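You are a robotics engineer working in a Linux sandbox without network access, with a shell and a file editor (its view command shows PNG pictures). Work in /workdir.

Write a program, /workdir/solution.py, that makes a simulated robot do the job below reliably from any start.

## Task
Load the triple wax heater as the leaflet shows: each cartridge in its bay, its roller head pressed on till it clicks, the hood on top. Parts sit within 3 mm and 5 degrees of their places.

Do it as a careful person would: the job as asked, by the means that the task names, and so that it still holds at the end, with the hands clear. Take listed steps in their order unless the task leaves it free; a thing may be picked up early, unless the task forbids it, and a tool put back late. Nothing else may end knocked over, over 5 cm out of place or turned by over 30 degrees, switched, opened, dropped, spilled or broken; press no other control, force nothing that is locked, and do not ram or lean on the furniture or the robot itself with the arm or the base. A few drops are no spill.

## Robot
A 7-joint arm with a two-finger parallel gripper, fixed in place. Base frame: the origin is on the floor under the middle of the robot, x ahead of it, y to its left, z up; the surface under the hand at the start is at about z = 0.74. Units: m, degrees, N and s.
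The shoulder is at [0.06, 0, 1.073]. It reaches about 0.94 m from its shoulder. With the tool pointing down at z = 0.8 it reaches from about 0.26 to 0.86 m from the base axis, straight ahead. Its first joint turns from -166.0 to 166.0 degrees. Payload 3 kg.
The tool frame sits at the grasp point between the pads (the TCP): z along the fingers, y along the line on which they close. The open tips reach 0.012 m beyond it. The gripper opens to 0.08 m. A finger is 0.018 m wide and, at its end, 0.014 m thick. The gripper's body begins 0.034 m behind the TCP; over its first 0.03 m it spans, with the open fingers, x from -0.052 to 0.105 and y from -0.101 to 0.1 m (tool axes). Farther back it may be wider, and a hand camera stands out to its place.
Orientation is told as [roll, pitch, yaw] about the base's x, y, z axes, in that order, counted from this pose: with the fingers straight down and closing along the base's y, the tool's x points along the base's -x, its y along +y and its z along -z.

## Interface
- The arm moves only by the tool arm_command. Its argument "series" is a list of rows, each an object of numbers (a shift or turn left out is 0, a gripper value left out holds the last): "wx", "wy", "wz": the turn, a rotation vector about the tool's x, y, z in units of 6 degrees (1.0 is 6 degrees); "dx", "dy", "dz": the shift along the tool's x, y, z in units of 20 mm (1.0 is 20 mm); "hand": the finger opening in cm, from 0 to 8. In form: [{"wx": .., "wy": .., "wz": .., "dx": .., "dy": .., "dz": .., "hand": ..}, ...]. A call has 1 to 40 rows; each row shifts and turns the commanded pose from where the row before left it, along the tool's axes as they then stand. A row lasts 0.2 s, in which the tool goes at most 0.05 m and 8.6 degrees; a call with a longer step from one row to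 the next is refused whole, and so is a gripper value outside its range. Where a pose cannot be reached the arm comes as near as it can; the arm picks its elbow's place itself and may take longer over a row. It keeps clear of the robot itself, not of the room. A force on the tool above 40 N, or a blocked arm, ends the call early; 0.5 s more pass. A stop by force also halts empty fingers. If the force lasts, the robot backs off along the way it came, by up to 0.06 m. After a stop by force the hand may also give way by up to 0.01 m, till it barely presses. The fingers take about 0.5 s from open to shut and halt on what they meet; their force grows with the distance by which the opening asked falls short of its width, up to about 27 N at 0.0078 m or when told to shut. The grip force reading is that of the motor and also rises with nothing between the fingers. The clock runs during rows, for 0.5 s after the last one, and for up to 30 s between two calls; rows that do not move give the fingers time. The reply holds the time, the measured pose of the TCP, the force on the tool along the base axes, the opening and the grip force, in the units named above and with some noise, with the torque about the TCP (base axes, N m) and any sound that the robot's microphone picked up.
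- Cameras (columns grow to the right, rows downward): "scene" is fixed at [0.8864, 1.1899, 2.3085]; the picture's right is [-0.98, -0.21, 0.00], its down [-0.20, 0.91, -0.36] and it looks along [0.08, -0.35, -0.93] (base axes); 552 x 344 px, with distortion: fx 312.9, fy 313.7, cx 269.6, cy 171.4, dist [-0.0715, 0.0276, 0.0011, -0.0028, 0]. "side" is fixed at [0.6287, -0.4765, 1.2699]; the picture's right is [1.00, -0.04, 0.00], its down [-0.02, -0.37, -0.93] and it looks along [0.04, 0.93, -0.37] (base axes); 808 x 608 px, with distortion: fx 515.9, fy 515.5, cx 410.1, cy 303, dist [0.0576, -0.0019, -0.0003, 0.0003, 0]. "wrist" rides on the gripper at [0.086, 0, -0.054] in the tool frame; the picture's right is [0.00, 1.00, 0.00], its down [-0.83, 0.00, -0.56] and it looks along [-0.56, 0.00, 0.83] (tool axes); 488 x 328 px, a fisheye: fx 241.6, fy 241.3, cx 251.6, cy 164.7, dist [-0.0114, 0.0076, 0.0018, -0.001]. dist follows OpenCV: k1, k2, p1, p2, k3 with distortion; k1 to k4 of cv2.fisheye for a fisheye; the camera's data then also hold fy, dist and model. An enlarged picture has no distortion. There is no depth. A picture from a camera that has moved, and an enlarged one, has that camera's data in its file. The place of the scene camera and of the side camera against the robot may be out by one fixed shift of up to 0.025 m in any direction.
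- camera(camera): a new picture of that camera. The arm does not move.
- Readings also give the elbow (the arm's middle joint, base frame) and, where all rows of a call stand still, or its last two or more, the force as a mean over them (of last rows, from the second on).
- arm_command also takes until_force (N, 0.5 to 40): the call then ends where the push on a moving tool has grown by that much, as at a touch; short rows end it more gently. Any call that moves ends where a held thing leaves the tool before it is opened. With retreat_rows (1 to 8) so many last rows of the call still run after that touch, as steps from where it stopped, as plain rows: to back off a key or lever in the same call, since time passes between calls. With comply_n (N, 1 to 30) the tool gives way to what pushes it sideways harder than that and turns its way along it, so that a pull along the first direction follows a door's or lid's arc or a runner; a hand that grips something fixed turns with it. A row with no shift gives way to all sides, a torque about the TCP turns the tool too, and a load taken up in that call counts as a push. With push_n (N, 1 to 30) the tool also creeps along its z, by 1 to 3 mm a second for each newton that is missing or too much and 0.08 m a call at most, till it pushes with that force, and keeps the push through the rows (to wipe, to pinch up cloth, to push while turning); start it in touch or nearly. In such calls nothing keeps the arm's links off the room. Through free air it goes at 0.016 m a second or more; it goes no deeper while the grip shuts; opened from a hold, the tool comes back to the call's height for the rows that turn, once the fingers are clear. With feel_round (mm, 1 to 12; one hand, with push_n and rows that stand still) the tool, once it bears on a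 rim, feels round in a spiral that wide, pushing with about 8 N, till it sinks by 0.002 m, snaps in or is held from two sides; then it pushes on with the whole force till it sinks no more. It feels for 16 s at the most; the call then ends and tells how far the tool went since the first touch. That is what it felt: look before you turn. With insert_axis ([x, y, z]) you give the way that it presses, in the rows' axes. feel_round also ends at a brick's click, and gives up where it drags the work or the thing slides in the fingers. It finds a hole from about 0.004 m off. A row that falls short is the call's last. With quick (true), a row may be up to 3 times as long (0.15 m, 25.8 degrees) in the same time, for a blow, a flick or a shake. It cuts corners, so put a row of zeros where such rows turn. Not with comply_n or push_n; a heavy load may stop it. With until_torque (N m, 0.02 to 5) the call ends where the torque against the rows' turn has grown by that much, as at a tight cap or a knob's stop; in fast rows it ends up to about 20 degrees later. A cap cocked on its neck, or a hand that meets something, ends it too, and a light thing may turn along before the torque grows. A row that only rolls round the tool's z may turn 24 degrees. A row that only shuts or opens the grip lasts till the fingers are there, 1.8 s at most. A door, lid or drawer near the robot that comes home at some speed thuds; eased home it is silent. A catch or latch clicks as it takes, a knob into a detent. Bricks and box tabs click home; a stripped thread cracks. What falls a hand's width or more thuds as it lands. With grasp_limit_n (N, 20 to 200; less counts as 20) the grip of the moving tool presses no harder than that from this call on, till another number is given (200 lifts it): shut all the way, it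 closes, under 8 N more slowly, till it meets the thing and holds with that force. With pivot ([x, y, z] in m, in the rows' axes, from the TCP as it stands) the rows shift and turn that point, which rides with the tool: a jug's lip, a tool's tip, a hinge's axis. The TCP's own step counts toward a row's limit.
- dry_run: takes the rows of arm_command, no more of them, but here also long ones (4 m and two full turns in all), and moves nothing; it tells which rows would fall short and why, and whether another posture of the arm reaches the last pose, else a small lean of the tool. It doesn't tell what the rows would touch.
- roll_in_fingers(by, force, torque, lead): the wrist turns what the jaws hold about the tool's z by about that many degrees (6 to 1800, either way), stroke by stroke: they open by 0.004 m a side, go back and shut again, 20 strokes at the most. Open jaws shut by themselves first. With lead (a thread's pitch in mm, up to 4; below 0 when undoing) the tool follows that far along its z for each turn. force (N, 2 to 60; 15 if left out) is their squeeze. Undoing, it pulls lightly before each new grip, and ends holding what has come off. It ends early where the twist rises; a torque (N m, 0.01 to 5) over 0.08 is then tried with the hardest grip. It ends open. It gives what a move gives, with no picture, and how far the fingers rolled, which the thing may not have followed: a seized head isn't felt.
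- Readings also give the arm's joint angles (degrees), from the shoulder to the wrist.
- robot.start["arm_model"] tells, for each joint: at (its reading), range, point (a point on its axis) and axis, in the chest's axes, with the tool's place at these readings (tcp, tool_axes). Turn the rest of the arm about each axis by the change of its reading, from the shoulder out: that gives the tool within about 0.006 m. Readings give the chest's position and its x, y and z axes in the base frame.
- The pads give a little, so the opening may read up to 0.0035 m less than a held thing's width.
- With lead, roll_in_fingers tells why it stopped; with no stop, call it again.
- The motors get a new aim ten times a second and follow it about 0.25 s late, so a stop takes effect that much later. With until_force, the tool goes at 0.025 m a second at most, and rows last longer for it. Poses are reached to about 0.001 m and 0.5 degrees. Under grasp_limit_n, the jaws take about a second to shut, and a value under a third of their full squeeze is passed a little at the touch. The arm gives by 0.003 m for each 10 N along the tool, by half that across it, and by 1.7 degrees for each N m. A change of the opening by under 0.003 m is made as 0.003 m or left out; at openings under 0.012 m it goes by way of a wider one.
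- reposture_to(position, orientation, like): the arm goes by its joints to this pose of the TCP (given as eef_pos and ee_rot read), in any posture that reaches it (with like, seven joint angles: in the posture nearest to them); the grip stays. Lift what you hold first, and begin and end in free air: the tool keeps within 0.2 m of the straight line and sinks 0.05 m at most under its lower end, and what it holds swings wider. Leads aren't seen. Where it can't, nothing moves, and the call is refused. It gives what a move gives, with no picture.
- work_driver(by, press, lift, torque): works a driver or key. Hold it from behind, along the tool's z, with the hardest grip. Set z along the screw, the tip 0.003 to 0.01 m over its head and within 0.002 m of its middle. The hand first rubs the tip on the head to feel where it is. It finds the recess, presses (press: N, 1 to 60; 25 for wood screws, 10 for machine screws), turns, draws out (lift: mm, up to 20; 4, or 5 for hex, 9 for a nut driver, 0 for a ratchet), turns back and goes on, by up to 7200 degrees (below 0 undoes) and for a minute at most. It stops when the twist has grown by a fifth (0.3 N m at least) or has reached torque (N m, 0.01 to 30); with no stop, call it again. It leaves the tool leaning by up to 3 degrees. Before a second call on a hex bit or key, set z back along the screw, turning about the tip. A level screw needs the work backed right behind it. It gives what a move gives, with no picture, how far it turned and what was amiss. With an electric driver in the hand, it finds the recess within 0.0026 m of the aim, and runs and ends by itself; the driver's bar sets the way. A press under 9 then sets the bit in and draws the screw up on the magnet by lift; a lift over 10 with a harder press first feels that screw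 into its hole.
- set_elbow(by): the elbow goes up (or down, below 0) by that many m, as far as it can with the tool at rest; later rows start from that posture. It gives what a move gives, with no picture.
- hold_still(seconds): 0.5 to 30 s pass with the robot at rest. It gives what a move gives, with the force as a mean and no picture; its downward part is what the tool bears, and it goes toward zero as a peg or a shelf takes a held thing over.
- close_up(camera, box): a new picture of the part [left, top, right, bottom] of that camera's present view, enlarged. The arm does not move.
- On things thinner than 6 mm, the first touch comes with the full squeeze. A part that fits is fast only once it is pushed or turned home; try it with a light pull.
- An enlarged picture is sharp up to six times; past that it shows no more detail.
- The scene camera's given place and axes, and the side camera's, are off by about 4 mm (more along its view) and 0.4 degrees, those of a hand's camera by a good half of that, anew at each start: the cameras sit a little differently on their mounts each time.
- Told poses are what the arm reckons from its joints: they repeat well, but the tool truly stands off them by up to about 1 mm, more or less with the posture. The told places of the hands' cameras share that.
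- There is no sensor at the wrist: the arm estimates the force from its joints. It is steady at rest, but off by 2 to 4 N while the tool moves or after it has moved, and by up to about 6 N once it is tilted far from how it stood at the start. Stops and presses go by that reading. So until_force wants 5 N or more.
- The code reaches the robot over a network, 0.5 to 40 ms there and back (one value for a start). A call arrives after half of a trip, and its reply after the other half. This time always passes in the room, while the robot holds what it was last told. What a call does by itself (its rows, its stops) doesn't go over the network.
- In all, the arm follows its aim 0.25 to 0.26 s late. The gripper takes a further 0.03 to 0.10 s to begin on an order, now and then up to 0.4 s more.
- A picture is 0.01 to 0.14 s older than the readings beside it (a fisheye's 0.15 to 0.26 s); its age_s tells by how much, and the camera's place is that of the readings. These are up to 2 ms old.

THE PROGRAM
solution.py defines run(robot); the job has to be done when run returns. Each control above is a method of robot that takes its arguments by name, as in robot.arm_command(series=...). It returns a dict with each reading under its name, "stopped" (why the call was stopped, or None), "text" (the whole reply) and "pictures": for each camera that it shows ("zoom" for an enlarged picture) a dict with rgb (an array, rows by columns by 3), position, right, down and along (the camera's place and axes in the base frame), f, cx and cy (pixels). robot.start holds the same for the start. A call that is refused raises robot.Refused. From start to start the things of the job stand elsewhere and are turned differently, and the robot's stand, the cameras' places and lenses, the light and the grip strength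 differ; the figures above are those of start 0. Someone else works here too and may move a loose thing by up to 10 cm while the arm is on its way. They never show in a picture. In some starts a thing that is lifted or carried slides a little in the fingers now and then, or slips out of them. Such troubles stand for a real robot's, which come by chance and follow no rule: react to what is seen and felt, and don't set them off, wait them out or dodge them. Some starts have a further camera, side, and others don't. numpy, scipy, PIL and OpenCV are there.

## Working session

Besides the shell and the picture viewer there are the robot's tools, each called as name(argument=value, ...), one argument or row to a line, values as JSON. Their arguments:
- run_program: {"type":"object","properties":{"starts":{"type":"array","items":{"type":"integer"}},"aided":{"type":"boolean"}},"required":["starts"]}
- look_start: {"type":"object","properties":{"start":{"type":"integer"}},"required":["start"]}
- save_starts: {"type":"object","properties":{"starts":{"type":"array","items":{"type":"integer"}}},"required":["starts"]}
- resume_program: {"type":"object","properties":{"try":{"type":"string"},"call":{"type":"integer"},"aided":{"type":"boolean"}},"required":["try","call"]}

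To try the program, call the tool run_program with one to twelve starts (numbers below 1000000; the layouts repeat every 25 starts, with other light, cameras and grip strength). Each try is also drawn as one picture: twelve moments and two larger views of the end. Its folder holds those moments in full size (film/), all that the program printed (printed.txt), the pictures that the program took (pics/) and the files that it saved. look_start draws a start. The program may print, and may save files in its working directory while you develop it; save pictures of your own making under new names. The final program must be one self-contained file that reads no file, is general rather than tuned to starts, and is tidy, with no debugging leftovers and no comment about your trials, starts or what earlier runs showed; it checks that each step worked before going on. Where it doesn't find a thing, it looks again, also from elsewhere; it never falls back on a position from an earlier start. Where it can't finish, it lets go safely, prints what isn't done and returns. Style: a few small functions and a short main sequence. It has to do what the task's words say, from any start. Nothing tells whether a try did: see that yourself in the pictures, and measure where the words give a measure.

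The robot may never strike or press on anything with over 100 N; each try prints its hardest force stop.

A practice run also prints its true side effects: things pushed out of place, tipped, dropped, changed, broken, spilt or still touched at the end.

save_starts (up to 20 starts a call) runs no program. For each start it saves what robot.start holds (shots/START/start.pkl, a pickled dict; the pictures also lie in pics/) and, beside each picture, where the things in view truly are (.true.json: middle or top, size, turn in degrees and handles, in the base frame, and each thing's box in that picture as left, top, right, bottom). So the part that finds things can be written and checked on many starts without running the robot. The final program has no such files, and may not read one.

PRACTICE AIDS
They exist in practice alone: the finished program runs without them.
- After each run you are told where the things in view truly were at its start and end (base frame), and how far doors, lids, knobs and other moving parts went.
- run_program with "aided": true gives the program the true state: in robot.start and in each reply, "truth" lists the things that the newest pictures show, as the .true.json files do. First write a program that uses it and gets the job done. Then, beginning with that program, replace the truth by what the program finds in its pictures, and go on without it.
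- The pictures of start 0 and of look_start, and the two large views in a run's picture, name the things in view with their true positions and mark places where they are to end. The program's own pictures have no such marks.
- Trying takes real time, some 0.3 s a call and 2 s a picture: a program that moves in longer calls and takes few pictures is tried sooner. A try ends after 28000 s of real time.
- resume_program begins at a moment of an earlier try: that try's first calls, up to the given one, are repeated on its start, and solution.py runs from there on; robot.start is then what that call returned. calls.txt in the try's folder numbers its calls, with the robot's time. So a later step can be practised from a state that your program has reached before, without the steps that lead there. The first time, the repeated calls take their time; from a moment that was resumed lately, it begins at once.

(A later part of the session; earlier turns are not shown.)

run_program(
  starts=[154,155,156,157,158,159,160,161],
  aided=false,
)

```text
start 154: the program ran to its end; ended at 575 s after 370 calls; force stops 0; side effects: none; picture: runs/030_start154/film.png
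truly, at the start (base frame, m): triple wax heater middle [0.309, 0.517, 0.782], turned -41.0 degrees; honey wax cartridge middle [0.133, 0.632, 0.752], turned -15.0 degrees; rose wax cartridge middle [0.227, 0.706, 0.803], turned -45.0 degrees; aloe wax cartridge middle [0.035, 0.781, 0.794], turned 96.0 degrees; clear hood middle [0.688, 0.387, 0.792], turned -58.0 degrees; wide roller head middle [0.564, 0.278, 0.76], turned -132.0 degrees; narrow roller head middle [0.44, 0.379, 0.757], turned -149.0 degrees; medium roller head middle [0.492, 0.316, 0.754], turned 105.0 degrees
truly, at the end (base frame, m): triple wax heater middle [0.309, 0.517, 0.782], turned -41.0 degrees; honey wax cartridge middle [0.259, 0.561, 0.809], turned 139.0 degrees; rose wax cartridge middle [0.309, 0.518, 0.809], turned -41.0 degrees; aloe wax cartridge middle [0.36, 0.474, 0.809], turned 139.0 degrees; clear hood middle [0.309, 0.517, 0.866], turned 139.0 degrees; wide roller head middle [0.259, 0.561, 0.87], turned -40.0 degrees; narrow roller head middle [0.309, 0.518, 0.871], turned 140.0 degrees; medium roller head middle [0.36, 0.474, 0.87], turned -41.0 degrees; wax heater leaflet middle [0.582, 0.722, 0.873], turned -44.0 degrees; roller head board middle [0.562, 0.385, 0.744], turned -45.0 degrees; cartridge board middle [0.166, 0.767, 0.752], turned -45.0 degrees
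The heater is loaded.

start 155: the program ran to its end; ended at 516 s after 327 calls; force stops 1, the hardest at 44 N; side effects: none; picture: runs/030_start155/film.png
truly, at the start (base frame, m): triple wax heater middle [0.556, 0.169, 0.782], turned 174.0 degrees; honey wax cartridge middle [0.527, 0.381, 0.794], turned 25.0 degrees; rose wax cartridge middle [0.645, 0.39, 0.803], turned 1.0 degrees; aloe wax cartridge middle [0.525, 0.547, 0.794], turned -157.0 degrees; clear hood middle [0.66, -0.125, 0.797], turned -90.0 degrees; wide roller head middle [0.522, -0.216, 0.753], turned -90.0 degrees; narrow roller head middle [0.578, 0.027, 0.752], turned -155.0 degrees; medium roller head middle [0.55, -0.104, 0.76], turned 104.0 degrees; cartridge board middle [0.61, 0.425, 0.752], turned -90.0 degrees
truly, at the end (base frame, m): triple wax heater middle [0.556, 0.169, 0.782], turned 174.0 degrees; honey wax cartridge middle [0.622, 0.162, 0.809], turned -6.0 degrees; rose wax cartridge middle [0.557, 0.169, 0.809], turned 174.0 degrees; aloe wax cartridge middle [0.491, 0.176, 0.809], turned 173.0 degrees; clear hood middle [0.557, 0.168, 0.866], turned -6.0 degrees; wide roller head middle [0.623, 0.162, 0.871], turned 173.0 degrees; narrow roller head middle [0.557, 0.169, 0.87], turned -7.0 degrees; medium roller head middle [0.491, 0.176, 0.87], turned 173.0 degrees; wax heater leaflet middle [0.839, 0.191, 0.873], turned -94.0 degrees; cartridge board middle [0.61, 0.425, 0.752], turned -90.0 degrees; roller head board middle [0.62, -0.125, 0.744], turned -90.0 degrees
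The heater is loaded.

start 156: the program ran to its end; ended at 796 s after 480 calls; force stops 1, the hardest at 42 N; side effects: none; picture: runs/030_start156/film.png
truly, at the start (base frame, m): triple wax heater middle [0.573, -0.024, 0.782], turned -38.0 degrees; honey wax cartridge middle [0.61, 0.275, 0.803], turned -90.0 degrees; rose wax cartridge middle [0.637, 0.157, 0.803], turned -146.0 degrees; aloe wax cartridge middle [0.527, 0.393, 0.794], turned -4.0 degrees; clear hood middle [0.66, -0.275, 0.797], turned -90.0 degrees; wide roller head middle [0.548, -0.386, 0.76], turned -163.0 degrees; narrow roller head middle [0.572, -0.189, 0.766], turned -90.0 degrees; medium roller head middle [0.589, -0.251, 0.76], turned -114.0 degrees; cartridge board middle [0.61, 0.275, 0.752], turned -90.0 degrees
truly, at the end (base frame, m): triple wax heater middle [0.573, -0.024, 0.782], turned -38.0 degrees; honey wax cartridge middle [0.522, 0.018, 0.809], turned 142.0 degrees; rose wax cartridge middle [0.572, -0.024, 0.809], turned 142.0 degrees; aloe wax cartridge middle [0.625, -0.065, 0.809], turned -39.0 degrees; clear hood middle [0.573, -0.025, 0.866], turned 142.0 degrees; wide roller head middle [0.522, 0.018, 0.871], turned -39.0 degrees; narrow roller head middle [0.572, -0.024, 0.87], turned -39.0 degrees; medium roller head middle [0.625, -0.065, 0.87], turned 141.0 degrees; wax heater leaflet middle [0.891, -0.082, 0.873], turned -82.0 degrees; roller head board middle [0.62, -0.275, 0.744], turned -90.0 degrees; cartridge board middle [0.61, 0.275, 0.752], turned -90.0 degrees
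Looking again: the hood slipped out of the fingers.
Looking again: the wide head slipped out of the fingers.
Looking again: the hood slipped out of the fingers.
Looking again: the hood slipped out of the fingers.
The heater is loaded.

start 157: the program ran to its end; ended at 686 s after 444 calls; force stops 1, the hardest at 40 N; side effects: none; picture: runs/030_start157/film.png
truly, at the start (base frame, m): triple wax heater middle [0.448, 0.448, 0.782], turned -40.0 degrees; honey wax cartridge middle [0.299, 0.596, 0.794], turned -41.0 degrees; rose wax cartridge middle [0.368, 0.636, 0.803], turned -45.0 degrees; aloe wax cartridge middle [0.141, 0.631, 0.794], turned 20.0 degrees; clear hood middle [0.785, 0.291, 0.797], turned -30.0 degrees; wide roller head middle [0.712, 0.179, 0.757], turned -35.0 degrees; narrow roller head middle [0.588, 0.286, 0.751], turned 118.0 degrees; medium roller head middle [0.67, 0.281, 0.766], turned -45.0 degrees; cartridge board middle [0.308, 0.696, 0.752], turned -45.0 degrees
truly, at the end (base frame, m): triple wax heater middle [0.448, 0.448, 0.782], turned -40.0 degrees; honey wax cartridge middle [0.397, 0.491, 0.809], turned -40.0 degrees; rose wax cartridge middle [0.448, 0.449, 0.809], turned -40.0 degrees; aloe wax cartridge middle [0.498, 0.406, 0.809], turned -40.0 degrees; clear hood middle [0.448, 0.449, 0.866], turned 140.0 degrees; wide roller head middle [0.397, 0.491, 0.871], turned 140.0 degrees; narrow roller head middle [0.448, 0.449, 0.871], turned -40.0 degrees; medium roller head middle [0.498, 0.406, 0.87], turned 140.0 degrees; wax heater leaflet middle [0.741, 0.656, 0.873], turned -52.0 degrees; cartridge board middle [0.308, 0.696, 0.752], turned -45.0 degrees; roller head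 board middle [0.704, 0.315, 0.744], turned -45.0 degrees
Looking again: the medium head slipped out of the fingers.
Looking again: the hood slipped out of the fingers.
Looking again: the hood slipped out of the fingers.
The heater is loaded.

start 158: the program ran to its end; ended at 573 s after 369 calls; force stops 0; side effects: none; picture: runs/030_start158/film.png
truly, at the start (base frame, m): triple wax heater middle [0.285, 0.566, 0.782], turned -86.0 degrees; honey wax cartridge middle [0.152, 0.671, 0.794], turned 79.0 degrees; rose wax cartridge middle [0.192, 0.742, 0.803], turned -45.0 degrees; aloe wax cartridge middle [0.07, 0.717, 0.752], turned -176.0 degrees; clear hood middle [0.628, 0.375, 0.797], turned -44.0 degrees; wide roller head middle [0.578, 0.328, 0.76], turned -150.0 degrees; narrow roller head middle [0.439, 0.427, 0.761], turned -152.0 degrees; medium roller head middle [0.472, 0.378, 0.76], turned -123.0 degrees
truly, at the end (base frame, m): triple wax heater middle [0.285, 0.566, 0.782], turned -86.0 degrees; honey wax cartridge middle [0.281, 0.632, 0.809], turned 94.0 degrees; rose wax cartridge middle [0.285, 0.567, 0.809], turned -86.0 degrees; aloe wax cartridge middle [0.29, 0.501, 0.809], turned -86.0 degrees; clear hood middle [0.284, 0.567, 0.866], turned -86.0 degrees; wide roller head middle [0.281, 0.632, 0.87], turned -86.0 degrees; narrow roller head middle [0.285, 0.568, 0.871], turned -86.0 degrees; medium roller head middle [0.29, 0.501, 0.871], turned -86.0 degrees; wax heater leaflet middle [0.54, 0.753, 0.873], turned -44.0 degrees; cartridge board middle [0.131, 0.803, 0.752], turned -45.0 degrees; roller head board middle [0.527, 0.421, 0.744], turned -45.0 degrees
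Looking again: the wide head slipped out of the fingers.
The heater is loaded.

start 159: the program ran to its end; ended at 452 s after 289 calls; force stops 1, the hardest at 40 N; side effects: none; picture: runs/030_start159/film.png
truly, at the start (base frame, m): triple wax heater middle [0.372, 0.453, 0.782], turned -51.0 degrees; honey wax cartridge middle [0.237, 0.697, 0.803], turned -45.0 degrees; rose wax cartridge middle [0.296, 0.589, 0.803], turned 39.0 degrees; aloe wax cartridge middle [0.128, 0.693, 0.794], turned -70.0 degrees; clear hood middle [0.769, 0.314, 0.792], turned -54.0 degrees; wide roller head middle [0.645, 0.175, 0.757], turned -7.0 degrees; narrow roller head middle [0.569, 0.34, 0.761], turned -73.0 degrees; medium roller head middle [0.548, 0.244, 0.753], turned -8.0 degrees; roller head board middle [0.633, 0.315, 0.744], turned -45.0 degrees
truly, at the end (base frame, m): triple wax heater middle [0.372, 0.453, 0.782], turned -51.0 degrees; honey wax cartridge middle [0.33, 0.505, 0.809], turned -51.0 degrees; rose wax cartridge middle [0.372, 0.454, 0.809], turned -51.0 degrees; aloe wax cartridge middle [0.414, 0.401, 0.809], turned -51.0 degrees; clear hood middle [0.373, 0.453, 0.866], turned 129.0 degrees; wide roller head middle [0.331, 0.505, 0.871], turned -51.0 degrees; narrow roller head middle [0.372, 0.454, 0.871], turned 129.0 degrees; medium roller head middle [0.414, 0.401, 0.871], turned 129.0 degrees; wax heater leaflet middle [0.591, 0.678, 0.873], turned -37.0 degrees; cartridge board middle [0.237, 0.697, 0.752], turned -45.0 degrees; roller head board middle [0.633, 0.315, 0.744], turned -45.0 degrees
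The heater is loaded.

start 160: the program ran to its end; ended at 567 s after 350 calls; force stops 0; side effects: none; picture: runs/030_start160/film.png
truly, at the start (base frame, m): triple wax heater middle [0.414, 0.589, 0.782], turned 32.0 degrees; honey wax cartridge middle [0.272, 0.803, 0.803], turned -45.0 degrees; rose wax cartridge middle [0.194, 0.741, 0.752], turned -94.0 degrees; aloe wax cartridge middle [0.142, 0.83, 0.794], turned -164.0 degrees; clear hood middle [0.772, 0.365, 0.797], turned 126.0 degrees; wide roller head middle [0.667, 0.282, 0.753], turned 119.0 degrees; narrow roller head middle [0.594, 0.464, 0.761], turned -65.0 degrees; medium roller head middle [0.574, 0.375, 0.751], turned 134.0 degrees; roller head board middle [0.668, 0.421, 0.744], turned -45.0 degrees
truly, at the end (base frame, m): triple wax heater middle [0.414, 0.589, 0.782], turned 32.0 degrees; honey wax cartridge middle [0.358, 0.555, 0.809], turned 32.0 degrees; rose wax cartridge middle [0.415, 0.59, 0.809], turned 32.0 degrees; aloe wax cartridge middle [0.471, 0.624, 0.809], turned 32.0 degrees; clear hood middle [0.415, 0.589, 0.866], turned -148.0 degrees; wide roller head middle [0.358, 0.555, 0.87], turned -148.0 degrees; narrow roller head middle [0.415, 0.59, 0.87], turned -148.0 degrees; medium roller head middle [0.471, 0.624, 0.87], turned 31.0 degrees; wax heater leaflet middle [0.635, 0.801, 0.873], turned -42.0 degrees; cartridge board middle [0.272, 0.803, 0.752], turned -45.0 degrees; roller head board middle [0.668, 0.421, 0.744], turned -45.0 degrees
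The heater is loaded.

start 161: the program ran to its end; ended at 538 s after 341 calls; force stops 0; side effects: none; picture: runs/030_start161/film.png
truly, at the start (base frame, m): triple wax heater middle [0.466, 0.541, 0.782], turned 180.0 degrees; honey wax cartridge middle [0.308, 0.767, 0.803], turned -45.0 degrees; rose wax cartridge middle [0.387, 0.684, 0.803], turned -50.0 degrees; aloe wax cartridge middle [0.233, 0.75, 0.794], turned 115.0 degrees; clear hood middle [0.832, 0.356, 0.796], turned 149.0 degrees; wide roller head middle [0.726, 0.33, 0.76], turned 110.0 degrees; narrow roller head middle [0.546, 0.401, 0.753], turned -66.0 degrees; medium roller head middle [0.627, 0.332, 0.757], turned -168.0 degrees
truly, at the end (base frame, m): triple wax heater middle [0.466, 0.541, 0.782], turned 180.0 degrees; honey wax cartridge middle [0.532, 0.541, 0.809], turned 0.0 degrees; rose wax cartridge middle [0.466, 0.541, 0.809], turned 180.0 degrees; aloe wax cartridge middle [0.401, 0.542, 0.809], turned 0.0 degrees; clear hood middle [0.467, 0.541, 0.866], turned -1.0 degrees; wide roller head middle [0.532, 0.541, 0.87], turned -1.0 degrees; narrow roller head middle [0.466, 0.541, 0.871], turned 0.0 degrees; medium roller head middle [0.401, 0.542, 0.87], turned 0.0 degrees; wax heater leaflet middle [0.569, 0.767, 0.873], turned -47.0 degrees; cartridge board middle [0.307, 0.767, 0.752], turned -45.0 degrees; roller head board middle [0.704, 0.385, 0.744], turned -45.0 degrees
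The heater is loaded.
```

```bash
cd /workdir && ls runs/030_start156 && head -c 1500 runs/030_start156/printed.txt; ls *.py | tr '\n' ' '; grep -n -i -E 'stop|force' runs/030_start155/calls.txt | grep -v 'until_force' | head -5; head -5 runs/030_start155/calls.txt
```

```text
calls.txt
film
film.png
pics
printed.txt
solution.py
Looking again: the hood slipped out of the fingers.
Looking again: the wide head slipped out of the fingers.
Looking again: the hood slipped out of the fingers.
Looking again: the hood slipped out of the fingers.
The heater is loaded.
az.py clean_030.py dev.py e40.py e41.py e42.py e43.py e44.py e45.py ed.py explib.py harvest.py kin.py learn.py lg.py m1.py m2.py m3.py m4.py m5.py meas.py mo.py mont.py rp.py solution.py surv.py survey_collect.py t1.py t10.py t11.py t12.py t13.py t14.py t15.py t16.py t17.py t18.py t19.py t2.py t20.py t21.py t22.py t23.py t24.py t25.py t26.py t27.py t28.py t29.py t3.py t30.py t31.py t32.py t33.py t34.py t35.py t36.py t37.py t38.py t4.py t5.py t6.py t7.py t8.py t9.py t_cal.py t_cls.py t_lf.py t_mv.py t_plan.py t_see.py t_top.py t_w2.py t_why.py tab.py 1 0.2 s dry_run
2 3.1 s arm_command
3 3.1 s camera
4 3.4 s dry_run
5 6.9 s arm_command
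```

View /workdir/runs/030_start156/film.png

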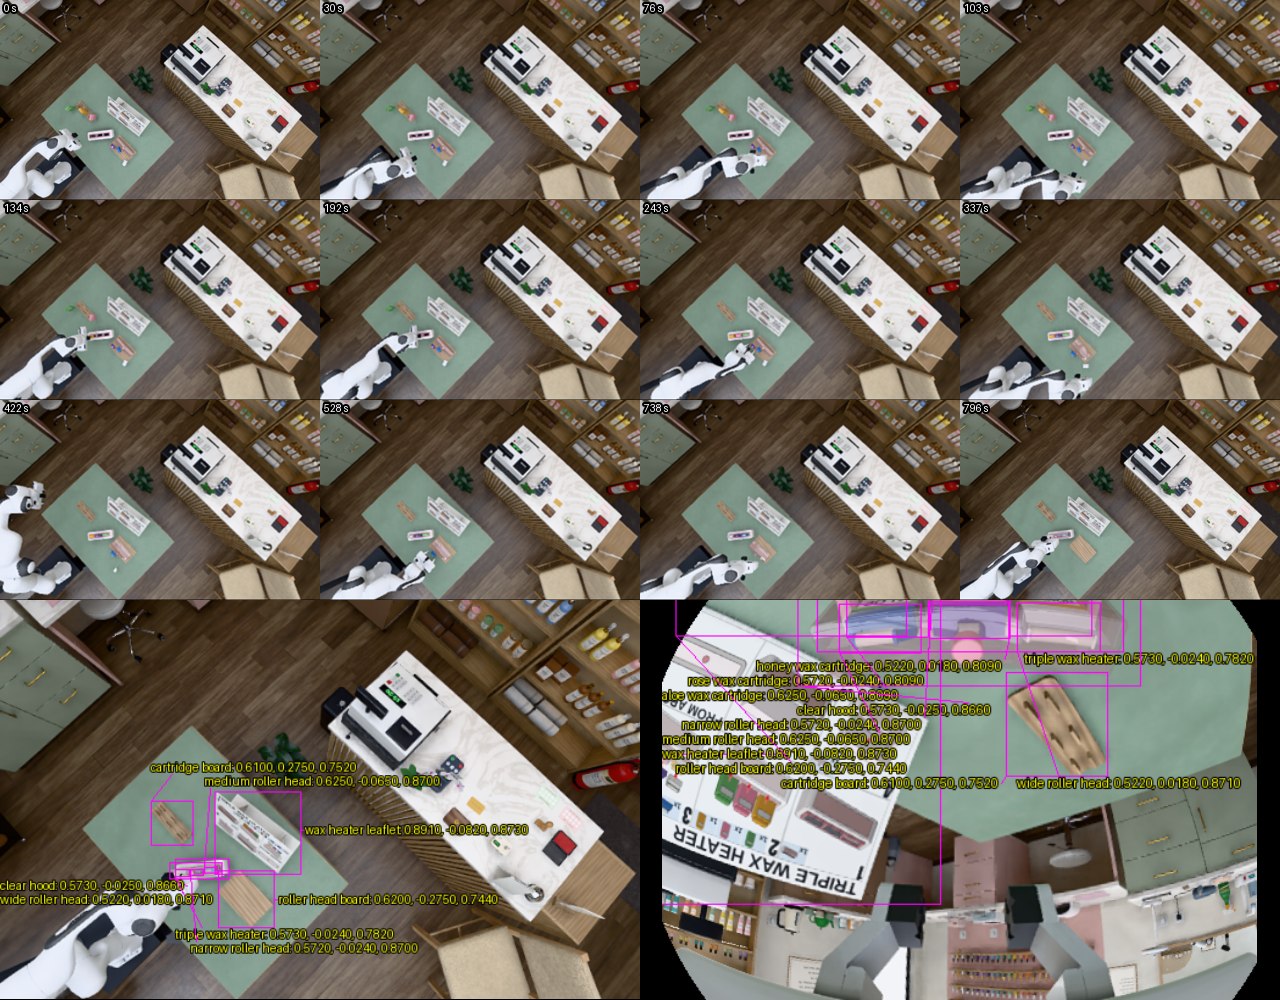

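run_program(
  starts=[162,163,164,165,166,167,168,169],
  aided=false,
)

```text
start 162: the program ran to its end; ended at 775 s after 489 calls; force stops 0; side effects: none; picture: runs/031_start162/film.png
truly, at the start (base frame, m): triple wax heater middle [0.34, 0.557, 0.782], turned -31.0 degrees; honey wax cartridge middle [0.169, 0.733, 0.794], turned 170.0 degrees; rose wax cartridge middle [0.262, 0.742, 0.803], turned -45.0 degrees; aloe wax cartridge middle [0.095, 0.784, 0.794], turned -138.0 degrees; clear hood middle [0.624, 0.453, 0.797], turned -44.0 degrees; wide roller head middle [0.649, 0.322, 0.76], turned -24.0 degrees; narrow roller head middle [0.449, 0.416, 0.754], turned -110.0 degrees; medium roller head middle [0.563, 0.39, 0.766], turned -44.0 degrees; roller head board middle [0.596, 0.424, 0.744], turned -44.0 degrees
truly, at the end (base frame, m): triple wax heater middle [0.34, 0.557, 0.782], turned -31.0 degrees; honey wax cartridge middle [0.284, 0.592, 0.809], turned 149.0 degrees; rose wax cartridge middle [0.34, 0.557, 0.809], turned -32.0 degrees; aloe wax cartridge middle [0.396, 0.523, 0.809], turned -32.0 degrees; clear hood middle [0.34, 0.556, 0.866], turned -31.0 degrees; wide roller head middle [0.284, 0.592, 0.871], turned -31.0 degrees; narrow roller head middle [0.34, 0.557, 0.87], turned 148.0 degrees; medium roller head middle [0.396, 0.523, 0.87], turned 149.0 degrees; cartridge board middle [0.202, 0.803, 0.752], turned -45.0 degrees; roller head board middle [0.596, 0.424, 0.744], turned -44.0 degrees; wax heater leaflet middle [0.643, 0.762, 0.873], turned -39.0 degrees
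Looking again: the wide head slipped out of the fingers.
Looking again: the wide head slipped out of the fingers.
Looking again: the medium head slipped out of the fingers.
The heater is loaded.

start 163: the program ran to its end; ended at 433 s after 284 calls; force stops 0; side effects: none; picture: runs/031_start163/film.png
truly, at the start (base frame, m): triple wax heater middle [0.359, 0.504, 0.782], turned 133.0 degrees; honey wax cartridge middle [0.201, 0.616, 0.794], turned -144.0 degrees; rose wax cartridge middle [0.275, 0.682, 0.803], turned -44.0 degrees; aloe wax cartridge middle [0.064, 0.761, 0.794], turned -81.0 degrees; clear hood middle [0.718, 0.345, 0.794], turned -43.0 degrees; wide roller head middle [0.661, 0.187, 0.751], turned 43.0 degrees; narrow roller head middle [0.483, 0.351, 0.761], turned 47.0 degrees; medium roller head middle [0.549, 0.338, 0.76], turned -88.0 degrees; roller head board middle [0.598, 0.35, 0.744], turned -45.0 degrees; cartridge board middle [0.213, 0.742, 0.752], turned -44.0 degrees
truly, at the end (base frame, m): triple wax heater middle [0.359, 0.504, 0.782], turned 133.0 degrees; honey wax cartridge middle [0.405, 0.455, 0.809], turned -47.0 degrees; rose wax cartridge middle [0.359, 0.504, 0.809], turned -47.0 degrees; aloe wax cartridge middle [0.315, 0.552, 0.809], turned -47.0 degrees; clear hood middle [0.36, 0.503, 0.866], turned -47.0 degrees; wide roller head middle [0.405, 0.455, 0.871], turned 133.0 degrees; narrow roller head middle [0.359, 0.504, 0.871], turned -47.0 degrees; medium roller head middle [0.315, 0.552, 0.87], turned -48.0 degrees; wax heater leaflet middle [0.65, 0.643, 0.873], turned -42.0 degrees; cartridge board middle [0.213, 0.742, 0.752], turned -44.0 degrees; roller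 head board middle [0.598, 0.35, 0.744], turned -45.0 degrees
The heater is loaded.

start 164: the program ran to its end; ended at 719 s after 460 calls; force stops 0; side effects: none; picture: runs/031_start164/film.png
truly, at the start (base frame, m): triple wax heater middle [0.366, 0.441, 0.782], turned -42.0 degrees; honey wax cartridge middle [0.225, 0.675, 0.803], turned -41.0 degrees; rose wax cartridge middle [0.29, 0.618, 0.803], turned -41.0 degrees; aloe wax cartridge middle [0.065, 0.796, 0.752], turned 66.0 degrees; clear hood middle [0.661, 0.343, 0.797], turned -45.0 degrees; wide roller head middle [0.663, 0.153, 0.753], turned 2.0 degrees; narrow roller head middle [0.519, 0.351, 0.761], turned 1.0 degrees; medium roller head middle [0.599, 0.281, 0.766], turned -45.0 degrees; cartridge board middle [0.225, 0.674, 0.752], turned -41.0 degrees
truly, at the end (base frame, m): triple wax heater middle [0.366, 0.441, 0.782], turned -42.0 degrees; honey wax cartridge middle [0.318, 0.486, 0.809], turned -42.0 degrees; rose wax cartridge middle [0.367, 0.441, 0.809], turned -42.0 degrees; aloe wax cartridge middle [0.416, 0.397, 0.809], turned -42.0 degrees; clear hood middle [0.367, 0.441, 0.866], turned -43.0 degrees; wide roller head middle [0.318, 0.486, 0.871], turned 138.0 degrees; narrow roller head middle [0.367, 0.441, 0.871], turned -42.0 degrees; medium roller head middle [0.416, 0.397, 0.871], turned 138.0 degrees; wax heater leaflet middle [0.496, 0.699, 0.873], turned -39.0 degrees; cartridge board middle [0.225, 0.674, 0.752], turned -41.0 degrees; roller head board middle [0.633, 0.315, 0.744], turned -45.0 degrees
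Looking again: the wide head slipped out of the fingers.
Looking again: the wide head slipped out of the fingers.
Looking again: the hood slipped out of the fingers.
The heater is loaded.

start 165: the program ran to its end; ended at 505 s after 325 calls; force stops 0; side effects: none; picture: runs/031_start165/film.png
truly, at the start (base frame, m): triple wax heater middle [0.482, 0.479, 0.782], turned 68.0 degrees; honey wax cartridge middle [0.283, 0.621, 0.794], turned -121.0 degrees; rose wax cartridge middle [0.335, 0.674, 0.803], turned -46.0 degrees; aloe wax cartridge middle [0.147, 0.765, 0.794], turned -21.0 degrees; clear hood middle [0.697, 0.378, 0.797], turned -45.0 degrees; wide roller head middle [0.749, 0.238, 0.757], turned 151.0 degrees; narrow roller head middle [0.573, 0.377, 0.766], turned -45.0 degrees; medium roller head middle [0.583, 0.292, 0.755], turned -83.0 degrees; roller head board middle [0.668, 0.35, 0.744], turned -45.0 degrees
truly, at the end (base frame, m): triple wax heater middle [0.482, 0.479, 0.782], turned 68.0 degrees; honey wax cartridge middle [0.457, 0.418, 0.809], turned -112.0 degrees; rose wax cartridge middle [0.481, 0.48, 0.809], turned -112.0 degrees; aloe wax cartridge middle [0.507, 0.54, 0.809], turned -112.0 degrees; clear hood middle [0.483, 0.479, 0.866], turned 68.0 degrees; wide roller head middle [0.457, 0.418, 0.87], turned -112.0 degrees; narrow roller head middle [0.481, 0.48, 0.87], turned -113.0 degrees; medium roller head middle [0.507, 0.54, 0.87], turned -112.0 degrees; wax heater leaflet middle [0.625, 0.717, 0.873], turned -47.0 degrees; roller head board middle [0.668, 0.35, 0.744], turned -45.0 degrees
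The heater is loaded.

start 166: the program ran to its end; ended at 647 s after 416 calls; force stops 0; side effects: none; picture: runs/031_start166/film.png
truly, at the start (base frame, m): triple wax heater middle [0.409, 0.611, 0.782], turned 22.0 degrees; honey wax cartridge middle [0.373, 0.713, 0.752], turned -119.0 degrees; rose wax cartridge middle [0.208, 0.709, 0.752], turned -170.0 degrees; aloe wax cartridge middle [0.124, 0.835, 0.794], turned -101.0 degrees; clear hood middle [0.661, 0.484, 0.797], turned -45.0 degrees; wide roller head middle [0.691, 0.345, 0.76], turned 72.0 degrees; narrow roller head middle [0.483, 0.47, 0.753], turned 105.0 degrees; medium roller head middle [0.576, 0.461, 0.76], turned 48.0 degrees
truly, at the end (base frame, m): triple wax heater middle [0.409, 0.612, 0.782], turned 22.0 degrees; honey wax cartridge middle [0.348, 0.587, 0.809], turned -158.0 degrees; rose wax cartridge middle [0.409, 0.611, 0.809], turned -158.0 degrees; aloe wax cartridge middle [0.471, 0.637, 0.809], turned -158.0 degrees; clear hood middle [0.41, 0.612, 0.866], turned -158.0 degrees; wide roller head middle [0.348, 0.587, 0.87], turned 22.0 degrees; narrow roller head middle [0.409, 0.611, 0.87], turned -158.0 degrees; medium roller head middle [0.471, 0.637, 0.87], turned -158.0 degrees; wax heater leaflet middle [0.589, 0.815, 0.873], turned -43.0 degrees; roller head board middle [0.633, 0.456, 0.744], turned -45.0 degrees; cartridge board middle [0.236, 0.838, 0.752], turned -45.0 degrees
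Looking again: the wide head is not as expected.
The heater is loaded.

start 167: the program ran to its end; ended at 821 s after 519 calls; force stops 0; side effects: none; picture: runs/031_start167/film.png
truly, at the start (base frame, m): triple wax heater middle [0.573, 0.094, 0.782], turned -180.0 degrees; honey wax cartridge middle [0.61, 0.425, 0.803], turned -90.0 degrees; rose wax cartridge middle [0.61, 0.339, 0.803], turned -90.0 degrees; aloe wax cartridge middle [0.497, 0.542, 0.752], turned -98.0 degrees; clear hood middle [0.66, -0.125, 0.797], turned -90.0 degrees; wide roller head middle [0.587, -0.249, 0.76], turned 83.0 degrees; narrow roller head middle [0.557, 0.004, 0.759], turned 20.0 degrees; medium roller head middle [0.51, -0.087, 0.751], turned -65.0 degrees; roller head board middle [0.62, -0.125, 0.744], turned -90.0 degrees
truly, at the end (base frame, m): triple wax heater middle [0.573, 0.094, 0.782], turned -180.0 degrees; honey wax cartridge middle [0.639, 0.094, 0.809], turned -180.0 degrees; rose wax cartridge middle [0.573, 0.094, 0.809], turned 180.0 degrees; aloe wax cartridge middle [0.507, 0.094, 0.809], turned 0.0 degrees; clear hood middle [0.574, 0.094, 0.866], turned 180.0 degrees; wide roller head middle [0.64, 0.094, 0.871], turned 0.0 degrees; narrow roller head middle [0.573, 0.094, 0.87], turned -1.0 degrees; medium roller head middle [0.507, 0.094, 0.87], turned 0.0 degrees; wax heater leaflet middle [0.85, 0.053, 0.873], turned -88.0 degrees; roller head board middle [0.62, -0.125, 0.744], turned -90.0 degrees
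Looking again: the aloe cartridge slipped out of the fingers.
Looking again: the wide head slipped out of the fingers.
Looking again: the medium head slipped out of the fingers.
Looking again: the medium head slipped out of the fingers.
Looking again: the hood is not as expected.
The heater is loaded.

start 168: the program ran to its end; ended at 474 s after 310 calls; force stops 0; side effects: none; picture: runs/031_start168/film.png
truly, at the start (base frame, m): triple wax heater middle [0.451, 0.51, 0.782], turned 121.0 degrees; honey wax cartridge middle [0.272, 0.732, 0.803], turned -45.0 degrees; rose wax cartridge middle [0.229, 0.67, 0.794], turned 165.0 degrees; aloe wax cartridge middle [0.164, 0.758, 0.794], turned 147.0 degrees; clear hood middle [0.697, 0.378, 0.797], turned -45.0 degrees; wide roller head middle [0.734, 0.219, 0.757], turned 167.0 degrees; narrow roller head middle [0.59, 0.349, 0.761], turned 45.0 degrees; medium roller head middle [0.634, 0.316, 0.766], turned -45.0 degrees
truly, at the end (base frame, m): triple wax heater middle [0.451, 0.51, 0.782], turned 121.0 degrees; honey wax cartridge middle [0.485, 0.454, 0.809], turned -59.0 degrees; rose wax cartridge middle [0.452, 0.511, 0.809], turned 121.0 degrees; aloe wax cartridge middle [0.418, 0.567, 0.809], turned 121.0 degrees; clear hood middle [0.451, 0.51, 0.866], turned -59.0 degrees; wide roller head middle [0.485, 0.454, 0.871], turned 120.0 degrees; narrow roller head middle [0.451, 0.511, 0.871], turned -59.0 degrees; medium roller head middle [0.418, 0.567, 0.87], turned -59.0 degrees; wax heater leaflet middle [0.718, 0.671, 0.873], turned -45.0 degrees; roller head board middle [0.668, 0.35, 0.744], turned -45.0 degrees; cartridge board middle [0.272, 0.732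, 0.752], turned -45.0 degrees
The heater is loaded.

start 169: the program ran to its end; ended at 511 s after 313 calls; force stops 0; side effects: none; picture: runs/031_start169/film.png
truly, at the start (base frame, m): triple wax heater middle [0.408, 0.46, 0.782], turned -143.0 degrees; honey wax cartridge middle [0.262, 0.562, 0.794], turned 154.0 degrees; rose wax cartridge middle [0.31, 0.68, 0.803], turned 149.0 degrees; aloe wax cartridge middle [0.091, 0.669, 0.768], turned -134.0 degrees; clear hood middle [0.661, 0.343, 0.797], turned -45.0 degrees; wide roller head middle [0.69, 0.205, 0.76], turned -35.0 degrees; narrow roller head middle [0.49, 0.302, 0.751], turned -36.0 degrees; medium roller head middle [0.599, 0.281, 0.766], turned -45.0 degrees
truly, at the end (base frame, m): triple wax heater middle [0.408, 0.46, 0.782], turned -143.0 degrees; honey wax cartridge middle [0.461, 0.5, 0.809], turned 38.0 degrees; rose wax cartridge middle [0.408, 0.459, 0.809], turned -142.0 degrees; aloe wax cartridge middle [0.355, 0.42, 0.809], turned 37.0 degrees; clear hood middle [0.408, 0.46, 0.866], turned 38.0 degrees; wide roller head middle [0.461, 0.5, 0.87], turned -142.0 degrees; narrow roller head middle [0.408, 0.46, 0.871], turned 37.0 degrees; medium roller head middle [0.355, 0.42, 0.87], turned 37.0 degrees; wax heater leaflet middle [0.663, 0.614, 0.873], turned -41.0 degrees; roller head board middle [0.633, 0.315, 0.744], turned -45.0 degrees; cartridge board middle [0.244, 0.698, 0.752], turned -45.0 degrees
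The heater is loaded.
```

```bash
cd /workdir; md5sum solution.py runs/031_start162/solution.py; for d in runs/02[789]_*; do grep -h -B1 -A1 -E '#[0-9]+ \[.*\] stopped' $d/full.txt | grep -v -e 'changed by as much' | grep -B1 -A1 -E 'stopped' | grep -v 'left the tool' | cut -c1-170 | grep -A1 -B1 stopped | sed "s|^|$(basename $d) |"; done | head -70; awk '{print $4,$5,$6,$7,$8,$9,$10,$11,$12}' runs/030_start155/calls.txt | sort | uniq -c | sort -rn | head
```

```text
3ac26802a5587a01d49f00a31aeb4cfe  solution.py
3ac26802a5587a01d49f00a31aeb4cfe  runs/031_start162/solution.py
027_start133 [ 483]    push -> 6.1
027_start133 [ 483]   #320 [] stopped in row 5: it sank and bears again, or is held from t [0.5, 0.3, 1.5]
027_start133 [ 488]    push -> -1.3
027_start134 [ 346]    look L79 #214 heater q0.67 0.86 d0.2mm 0.0deg err(1.1 -1.1 0.4 y0.3 t0.0)
027_start134 [ 350]   #216 ['heard: snap'] stopped in row 10: the force on the tool passed its limit at [-0.2, 0.3, 2.5]
027_start134 [ 352]    push -> -0.9
027_start137 [ 339]    look L81 #220 heater q0.68 0.88 d0.1mm 0.0deg err(1.0 -0.6 0.4 y-0.3 t0.0)
027_start137 [ 341]   #222 ['heard: snap'] stopped in row 12: the force on the tool passed its limit at [1.1, 0.9, 0.4]
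027_start137 [ 344]    push -> -0.8
028_start138 [ 446]    push -> 7.3
028_start138 [ 446]   #284 [] stopped in row 5: it sank and bears again, or is held from t [1.6, -0.7, 1.1]
028_start138 [ 449]    push -> 0.1
028_start140 [ 484]    push -> 7.5
028_start140 [ 484]   #316 [] stopped in row 5: it sank and bears again, or is held from t [-2.0, 2.1, -2.8]
028_start140 [ 488]    push -> 0.1
028_start142 [ 637]    push -> 7.2
028_start142 [ 637]   #403 [] stopped in row 5: it sank and bears again, or is held from t [-3.6, 0.2, -0.5]
028_start142 [ 641]    push -> 0.1
028_start143 [ 473]    look L104 #303 heater q0.62 0.91 d0.1mm 0.3deg err(0.7 0.2 0.5 y-0.7 t0.0)
028_start143 [ 474]   #305 ['heard: snap'] stopped in row 10: the force on the tool passed its limit at [0.2, -0.7, 0.8]
028_start143 [ 477]    push -> -0.4
029_start147 [ 107]    look L38 #77 heater q0.71 0.95 d0.4mm 0.1deg err(1.4 -0.3 0.6 y-0.5 t0.0)
029_start147 [ 108]   #79 [] stopped in row 33: the force on the tool passed its limit at [-2.8, -2.9, 0.5]
029_start147 [ 115]    push -> -0.4
029_start148 [ 344]    look L82 #228 heater q0.63 0.90 d0.7mm 0.3deg err(-0.4 1.3 0.6 y-0.7 t0.0)
029_start148 [ 346]   #230 ['heard: snap'] stopped in row 11: the force on the tool passed its limit at [0.6, -0.5, 1.0]
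029_start148 [ 349]    push -> -0.2
029_start151 [ 623]    push -> 6.7
029_start151 [ 623]   #400 [] stopped in row 5: it sank and bears again, or is held from t [1.5, 1.6, -1.2]
029_start151 [ 634]    push -> 0.6
    175 arm_command        
     67 close_up        
     42 camera        
     40 dry_run        
      3 set_elbow        
```

run_program(
  starts=[170,171,172,173,174],
  aided=false,
)

```text
start 170: the program ran to its end; ended at 695 s after 437 calls; force stops 0; side effects: none; picture: runs/032_start170/film.png
truly, at the start (base frame, m): triple wax heater middle [0.361, 0.542, 0.782], turned 47.0 degrees; honey wax cartridge middle [0.236, 0.647, 0.752], turned -157.0 degrees; rose wax cartridge middle [0.399, 0.767, 0.752], turned 140.0 degrees; aloe wax cartridge middle [0.098, 0.79, 0.794], turned 41.0 degrees; clear hood middle [0.725, 0.353, 0.797], turned 132.0 degrees; wide roller head middle [0.642, 0.232, 0.752], turned -40.0 degrees; narrow roller head middle [0.529, 0.391, 0.761], turned 97.0 degrees; medium roller head middle [0.556, 0.315, 0.751], turned -171.0 degrees
truly, at the end (base frame, m): triple wax heater middle [0.361, 0.543, 0.782], turned 47.0 degrees; honey wax cartridge middle [0.317, 0.494, 0.809], turned -133.0 degrees; rose wax cartridge middle [0.361, 0.542, 0.809], turned 47.0 degrees; aloe wax cartridge middle [0.406, 0.591, 0.809], turned -133.0 degrees; clear hood middle [0.361, 0.543, 0.866], turned -132.0 degrees; wide roller head middle [0.317, 0.494, 0.871], turned -133.0 degrees; narrow roller head middle [0.361, 0.543, 0.871], turned -133.0 degrees; medium roller head middle [0.406, 0.591, 0.871], turned 47.0 degrees; cartridge board middle [0.237, 0.767, 0.752], turned -45.0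 degrees; wax heater leaflet middle [0.687, 0.673, 0.873], turned -31.0 degrees; roller head board middle [0.633, 0.385, 0.744], turned -45.0 degrees
Looking again: the rose cartridge slipped out of the fingers.
The heater is loaded.

start 171: the program ran to its end; ended at 771 s after 480 calls; force stops 0; side effects: none; picture: runs/032_start171/film.png
truly, at the start (base frame, m): triple wax heater middle [0.385, 0.498, 0.782], turned 9.0 degrees; honey wax cartridge middle [0.202, 0.624, 0.758], turned -103.0 degrees; rose wax cartridge middle [0.179, 0.568, 0.752], turned 80.0 degrees; aloe wax cartridge middle [0.097, 0.709, 0.752], turned -156.0 degrees; clear hood middle [0.63, 0.382, 0.797], turned -46.0 degrees; wide roller head middle [0.61, 0.213, 0.757], turned 55.0 degrees; narrow roller head middle [0.521, 0.348, 0.761], turned 42.0 degrees; medium roller head middle [0.567, 0.32, 0.766], turned -46.0 degrees; cartridge board middle [0.202, 0.732, 0.752], turned -45.0 degrees
truly, at the end (base frame, m): triple wax heater middle [0.385, 0.498, 0.782], turned 9.0 degrees; honey wax cartridge middle [0.32, 0.488, 0.809], turned -171.0 degrees; rose wax cartridge middle [0.385, 0.498, 0.809], turned -171.0 degrees; aloe wax cartridge middle [0.451, 0.51, 0.809], turned -171.0 degrees; clear hood middle [0.386, 0.498, 0.866], turned 9.0 degrees; wide roller head middle [0.32, 0.488, 0.87], turned -171.0 degrees; narrow roller head middle [0.385, 0.498, 0.87], turned 9.0 degrees; medium roller head middle [0.451, 0.51, 0.871], turned 9.0 degrees; wax heater leaflet middle [0.587, 0.676, 0.873], turned -43.0 degrees; roller head board middle [0.602, 0.354, 0.744], turned -46.0 degrees; cartridge board middle [0.202, 0.732, 0.752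], turned -45.0 degrees
Looking again: the rose cartridge has been slid aside.
Looking again: the honey cartridge slipped out of the fingers.
Looking again: the hood slipped out of the fingers.
The heater is loaded.

start 172: the program ran to its end; ended at 563 s after 360 calls; force stops 0; side effects: none; picture: runs/032_start172/film.png
truly, at the start (base frame, m): triple wax heater middle [0.316, 0.474, 0.782], turned 142.0 degrees; honey wax cartridge middle [0.226, 0.605, 0.794], turned 28.0 degrees; rose wax cartridge middle [0.183, 0.698, 0.803], turned 134.0 degrees; aloe wax cartridge middle [0.056, 0.75, 0.794], turned -64.0 degrees; clear hood middle [0.626, 0.378, 0.797], turned -45.0 degrees; wide roller head middle [0.602, 0.209, 0.756], turned -176.0 degrees; narrow roller head middle [0.471, 0.393, 0.761], turned -54.0 degrees; medium roller head middle [0.498, 0.3, 0.751], turned -48.0 degrees
truly, at the end (base frame, m): triple wax heater middle [0.317, 0.474, 0.782], turned 142.0 degrees; honey wax cartridge middle [0.368, 0.432, 0.809], turned 141.0 degrees; rose wax cartridge middle [0.317, 0.474, 0.809], turned 142.0 degrees; aloe wax cartridge middle [0.265, 0.515, 0.809], turned -38.0 degrees; clear hood middle [0.317, 0.473, 0.866], turned -39.0 degrees; wide roller head middle [0.368, 0.432, 0.871], turned -40.0 degrees; narrow roller head middle [0.317, 0.474, 0.871], turned 141.0 degrees; medium roller head middle [0.265, 0.516, 0.871], turned 142.0 degrees; cartridge board middle [0.202, 0.732, 0.752], turned -45.0 degrees; roller head board middle [0.598, 0.35, 0.744], turned -45.0 degrees
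The heater is loaded.

start 173: the program ran to its end; ended at 589 s after 373 calls; force stops 0; side effects: none; picture: runs/032_start173/film.png
truly, at the start (base frame, m): triple wax heater middle [0.445, 0.577, 0.782], turned -32.0 degrees; honey wax cartridge middle [0.272, 0.803, 0.803], turned -45.0 degrees; rose wax cartridge middle [0.333, 0.742, 0.803], turned -45.0 degrees; aloe wax cartridge middle [0.118, 0.845, 0.794], turned 151.0 degrees; clear hood middle [0.781, 0.358, 0.797], turned -50.0 degrees; wide roller head middle [0.709, 0.296, 0.76], turned -136.0 degrees; narrow roller head middle [0.55, 0.43, 0.761], turned -156.0 degrees; medium roller head middle [0.634, 0.387, 0.766], turned -45.0 degrees; roller head board middle [0.668, 0.421, 0.744], turned -45.0 degrees
truly, at the end (base frame, m): triple wax heater middle [0.446, 0.577, 0.782], turned -32.0 degrees; honey wax cartridge middle [0.39, 0.613, 0.809], turned -33.0 degrees; rose wax cartridge middle [0.445, 0.578, 0.809], turned -32.0 degrees; aloe wax cartridge middle [0.501, 0.542, 0.809], turned 147.0 degrees; clear hood middle [0.446, 0.576, 0.866], turned -32.0 degrees; wide roller head middle [0.39, 0.613, 0.87], turned -32.0 degrees; narrow roller head middle [0.445, 0.578, 0.871], turned 148.0 degrees; medium roller head middle [0.501, 0.542, 0.871], turned 147.0 degrees; wax heater leaflet middle [0.711, 0.692, 0.873], turned -43.0 degrees; roller head board middle [0.668, 0.421, 0.744], turned -45.0 degrees; cartridge board middle [0.272, 0.803, 0.752], turned -45.0 degrees
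Looking again: the hood slipped out of the fingers.
The heater is loaded.

start 174: the program ran to its end; ended at 526 s after 345 calls; force stops 0; side effects: none; picture: runs/032_start174/film.png
truly, at the start (base frame, m): triple wax heater middle [0.438, 0.59, 0.782], turned -173.0 degrees; honey wax cartridge middle [0.275, 0.698, 0.794], turned -39.0 degrees; rose wax cartridge middle [0.333, 0.742, 0.803], turned -45.0 degrees; aloe wax cartridge middle [0.172, 0.796, 0.794], turned -7.0 degrees; clear hood middle [0.721, 0.402, 0.797], turned 146.0 degrees; wide roller head middle [0.687, 0.3, 0.76], turned 163.0 degrees; narrow roller head middle [0.57, 0.471, 0.761], turned 9.0 degrees; medium roller head middle [0.559, 0.382, 0.755], turned 20.0 degrees
truly, at the end (base frame, m): triple wax heater middle [0.438, 0.59, 0.782], turned -173.0 degrees; honey wax cartridge middle [0.504, 0.598, 0.809], turned 7.0 degrees; rose wax cartridge middle [0.438, 0.59, 0.809], turned -173.0 degrees; aloe wax cartridge middle [0.372, 0.582, 0.809], turned -173.0 degrees; clear hood middle [0.437, 0.59, 0.866], turned -173.0 degrees; wide roller head middle [0.504, 0.598, 0.87], turned -173.0 degrees; narrow roller head middle [0.438, 0.59, 0.87], turned 7.0 degrees; medium roller head middle [0.372, 0.582, 0.871], turned 7.0 degrees; wax heater leaflet middle [0.727, 0.748, 0.873], turned -54.0 degrees; cartridge board middle [0.272, 0.803, 0.752], turned -45.0 degrees; roller head board middle [0.668, 0.421, 0.744], turned -45.0 degrees
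The heater is loaded.
```

run_program(
  starts=[175,176,177,178],
  aided=false,
)

```text
start 175: the program ran to its end; ended at 636 s after 410 calls; force stops 0; side effects: none; picture: runs/033_start175/film.png
truly, at the start (base frame, m): triple wax heater middle [0.414, 0.416, 0.782], turned -37.0 degrees; honey wax cartridge middle [0.272, 0.661, 0.803], turned -45.0 degrees; rose wax cartridge middle [0.192, 0.577, 0.752], turned -59.0 degrees; aloe wax cartridge middle [0.09, 0.796, 0.752], turned 34.0 degrees; clear hood middle [0.789, 0.278, 0.797], turned 2.0 degrees; wide roller head middle [0.639, 0.166, 0.751], turned 142.0 degrees; narrow roller head middle [0.537, 0.28, 0.757], turned -163.0 degrees; medium roller head middle [0.59, 0.347, 0.76], turned -30.0 degrees
truly, at the end (base frame, m): triple wax heater middle [0.414, 0.416, 0.782], turned -37.0 degrees; honey wax cartridge middle [0.361, 0.457, 0.809], turned -37.0 degrees; rose wax cartridge middle [0.414, 0.416, 0.809], turned 143.0 degrees; aloe wax cartridge middle [0.466, 0.376, 0.809], turned -37.0 degrees; clear hood middle [0.415, 0.416, 0.866], turned 142.0 degrees; wide roller head middle [0.361, 0.457, 0.871], turned 143.0 degrees; narrow roller head middle [0.414, 0.417, 0.871], turned -37.0 degrees; medium roller head middle [0.466, 0.376, 0.87], turned -38.0 degrees; wax heater leaflet middle [0.636, 0.62, 0.873], turned -50.0 degrees; cartridge board middle [0.272, 0.661, 0.752], turned -45.0 degrees; roller head board middle [0.668, 0.279, 0.744], turned -45.0 degrees
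The heater is loaded.

start 176: the program ran to its end; ended at 918 s after 572 calls; force stops 1, the hardest at 40 N; side effects: none; picture: runs/033_start176/film.png
truly, at the start (base frame, m): triple wax heater middle [0.417, 0.488, 0.782], turned -45.0 degrees; honey wax cartridge middle [0.245, 0.655, 0.794], turned -168.0 degrees; rose wax cartridge middle [0.402, 0.755, 0.752], turned 123.0 degrees; aloe wax cartridge middle [0.128, 0.716, 0.752], turned 134.0 degrees; clear hood middle [0.697, 0.378, 0.797], turned -45.0 degrees; wide roller head middle [0.671, 0.219, 0.757], turned -167.0 degrees; narrow roller head middle [0.522, 0.355, 0.755], turned 30.0 degrees; medium roller head middle [0.559, 0.317, 0.755], turned -81.0 degrees; cartridge board middle [0.272, 0.732, 0.752], turned -45.0 degrees
truly, at the end (base frame, m): triple wax heater middle [0.417, 0.488, 0.782], turned -45.0 degrees; honey wax cartridge middle [0.37, 0.535, 0.809], turned -44.0 degrees; rose wax cartridge middle [0.418, 0.488, 0.809], turned -45.0 degrees; aloe wax cartridge middle [0.465, 0.441, 0.809], turned -45.0 degrees; clear hood middle [0.418, 0.488, 0.866], turned -45.0 degrees; wide roller head middle [0.37, 0.535, 0.871], turned 136.0 degrees; narrow roller head middle [0.418, 0.488, 0.871], turned 135.0 degrees; medium roller head middle [0.465, 0.442, 0.871], turned 135.0 degrees; wax heater leaflet middle [0.665, 0.719, 0.873], turned -45.0 degrees; cartridge board middle [0.272, 0.732, 0.752], turned -45.0 degrees; roller head board middle [0.668, 0.35, 0.744], turned -45.0 degrees
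Looking again: the rose cartridge slipped out of the fingers.
Looking again: the rose cartridge slipped out of the fingers.
Looking again: the wide head slipped out of the fingers.
Looking again: the wide head is not as expected.
The heater is loaded.

start 177: the program ran to its end; ended at 517 s after 325 calls; force stops 0; side effects: none; picture: runs/033_start177/film.png
truly, at the start (base frame, m): triple wax heater middle [0.575, 0.111, 0.782], turned -117.0 degrees; honey wax cartridge middle [0.61, 0.375, 0.803], turned -90.0 degrees; rose wax cartridge middle [0.538, 0.346, 0.794], turned -63.0 degrees; aloe wax cartridge middle [0.502, 0.45, 0.752], turned 110.0 degrees; clear hood middle [0.659, -0.277, 0.797], turned -88.0 degrees; wide roller head middle [0.544, -0.287, 0.76], turned -80.0 degrees; narrow roller head middle [0.592, -0.057, 0.761], turned -100.0 degrees; medium roller head middle [0.544, -0.162, 0.76], turned -166.0 degrees; cartridge board middle [0.61, 0.375, 0.752], turned -90.0 degrees
truly, at the end (base frame, m): triple wax heater middle [0.575, 0.111, 0.782], turned -117.0 degrees; honey wax cartridge middle [0.606, 0.17, 0.809], turned -117.0 degrees; rose wax cartridge middle [0.575, 0.111, 0.809], turned -118.0 degrees; aloe wax cartridge middle [0.545, 0.053, 0.809], turned 63.0 degrees; clear hood middle [0.575, 0.112, 0.866], turned -117.0 degrees; wide roller head middle [0.606, 0.17, 0.871], turned -117.0 degrees; narrow roller head middle [0.575, 0.111, 0.87], turned 62.0 degrees; medium roller head middle [0.545, 0.053, 0.87], turned -117.0 degrees; wax heater leaflet middle [0.873, 0.094, 0.873], turned -88.0 degrees; cartridge board middle [0.61, 0.375, 0.752], turned -90.0 degrees; roller head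 board middle [0.62, -0.175, 0.744], turned -90.0 degrees
The heater is loaded.

start 178: the program ran to its end; ended at 498 s after 324 calls; force stops 0; side effects: none; picture: runs/033_start178/film.png
truly, at the start (base frame, m): triple wax heater middle [0.335, 0.556, 0.782], turned -32.0 degrees; honey wax cartridge middle [0.202, 0.803, 0.803], turned -45.0 degrees; rose wax cartridge middle [0.161, 0.67, 0.768], turned 50.0 degrees; aloe wax cartridge middle [0.123, 0.78, 0.794], turned 124.0 degrees; clear hood middle [0.715, 0.427, 0.797], turned -103.0 degrees; wide roller head middle [0.626, 0.294, 0.76], turned -91.0 degrees; narrow roller head middle [0.487, 0.385, 0.755], turned 39.0 degrees; medium roller head middle [0.551, 0.364, 0.76], turned 52.0 degrees; roller head board middle [0.598, 0.421, 0.744], turned -45.0 degrees
truly, at the end (base frame, m): triple wax heater middle [0.335, 0.556, 0.782], turned -32.0 degrees; honey wax cartridge middle [0.28, 0.59, 0.809], turned -32.0 degrees; rose wax cartridge middle [0.336, 0.556, 0.809], turned 148.0 degrees; aloe wax cartridge middle [0.392, 0.521, 0.809], turned 148.0 degrees; clear hood middle [0.336, 0.555, 0.866], turned 148.0 degrees; wide roller head middle [0.28, 0.59, 0.87], turned -32.0 degrees; narrow roller head middle [0.336, 0.556, 0.87], turned 148.0 degrees; medium roller head middle [0.392, 0.521, 0.871], turned 148.0 degrees; wax heater leaflet middle [0.561, 0.798, 0.873], turned -47.0 degrees; cartridge board middle [0.202, 0.803, 0.752], turned -45.0 degrees; roller head board middle [0.598, 0.421, 0.744], turned -45.0 degrees
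The heater is loaded.
```

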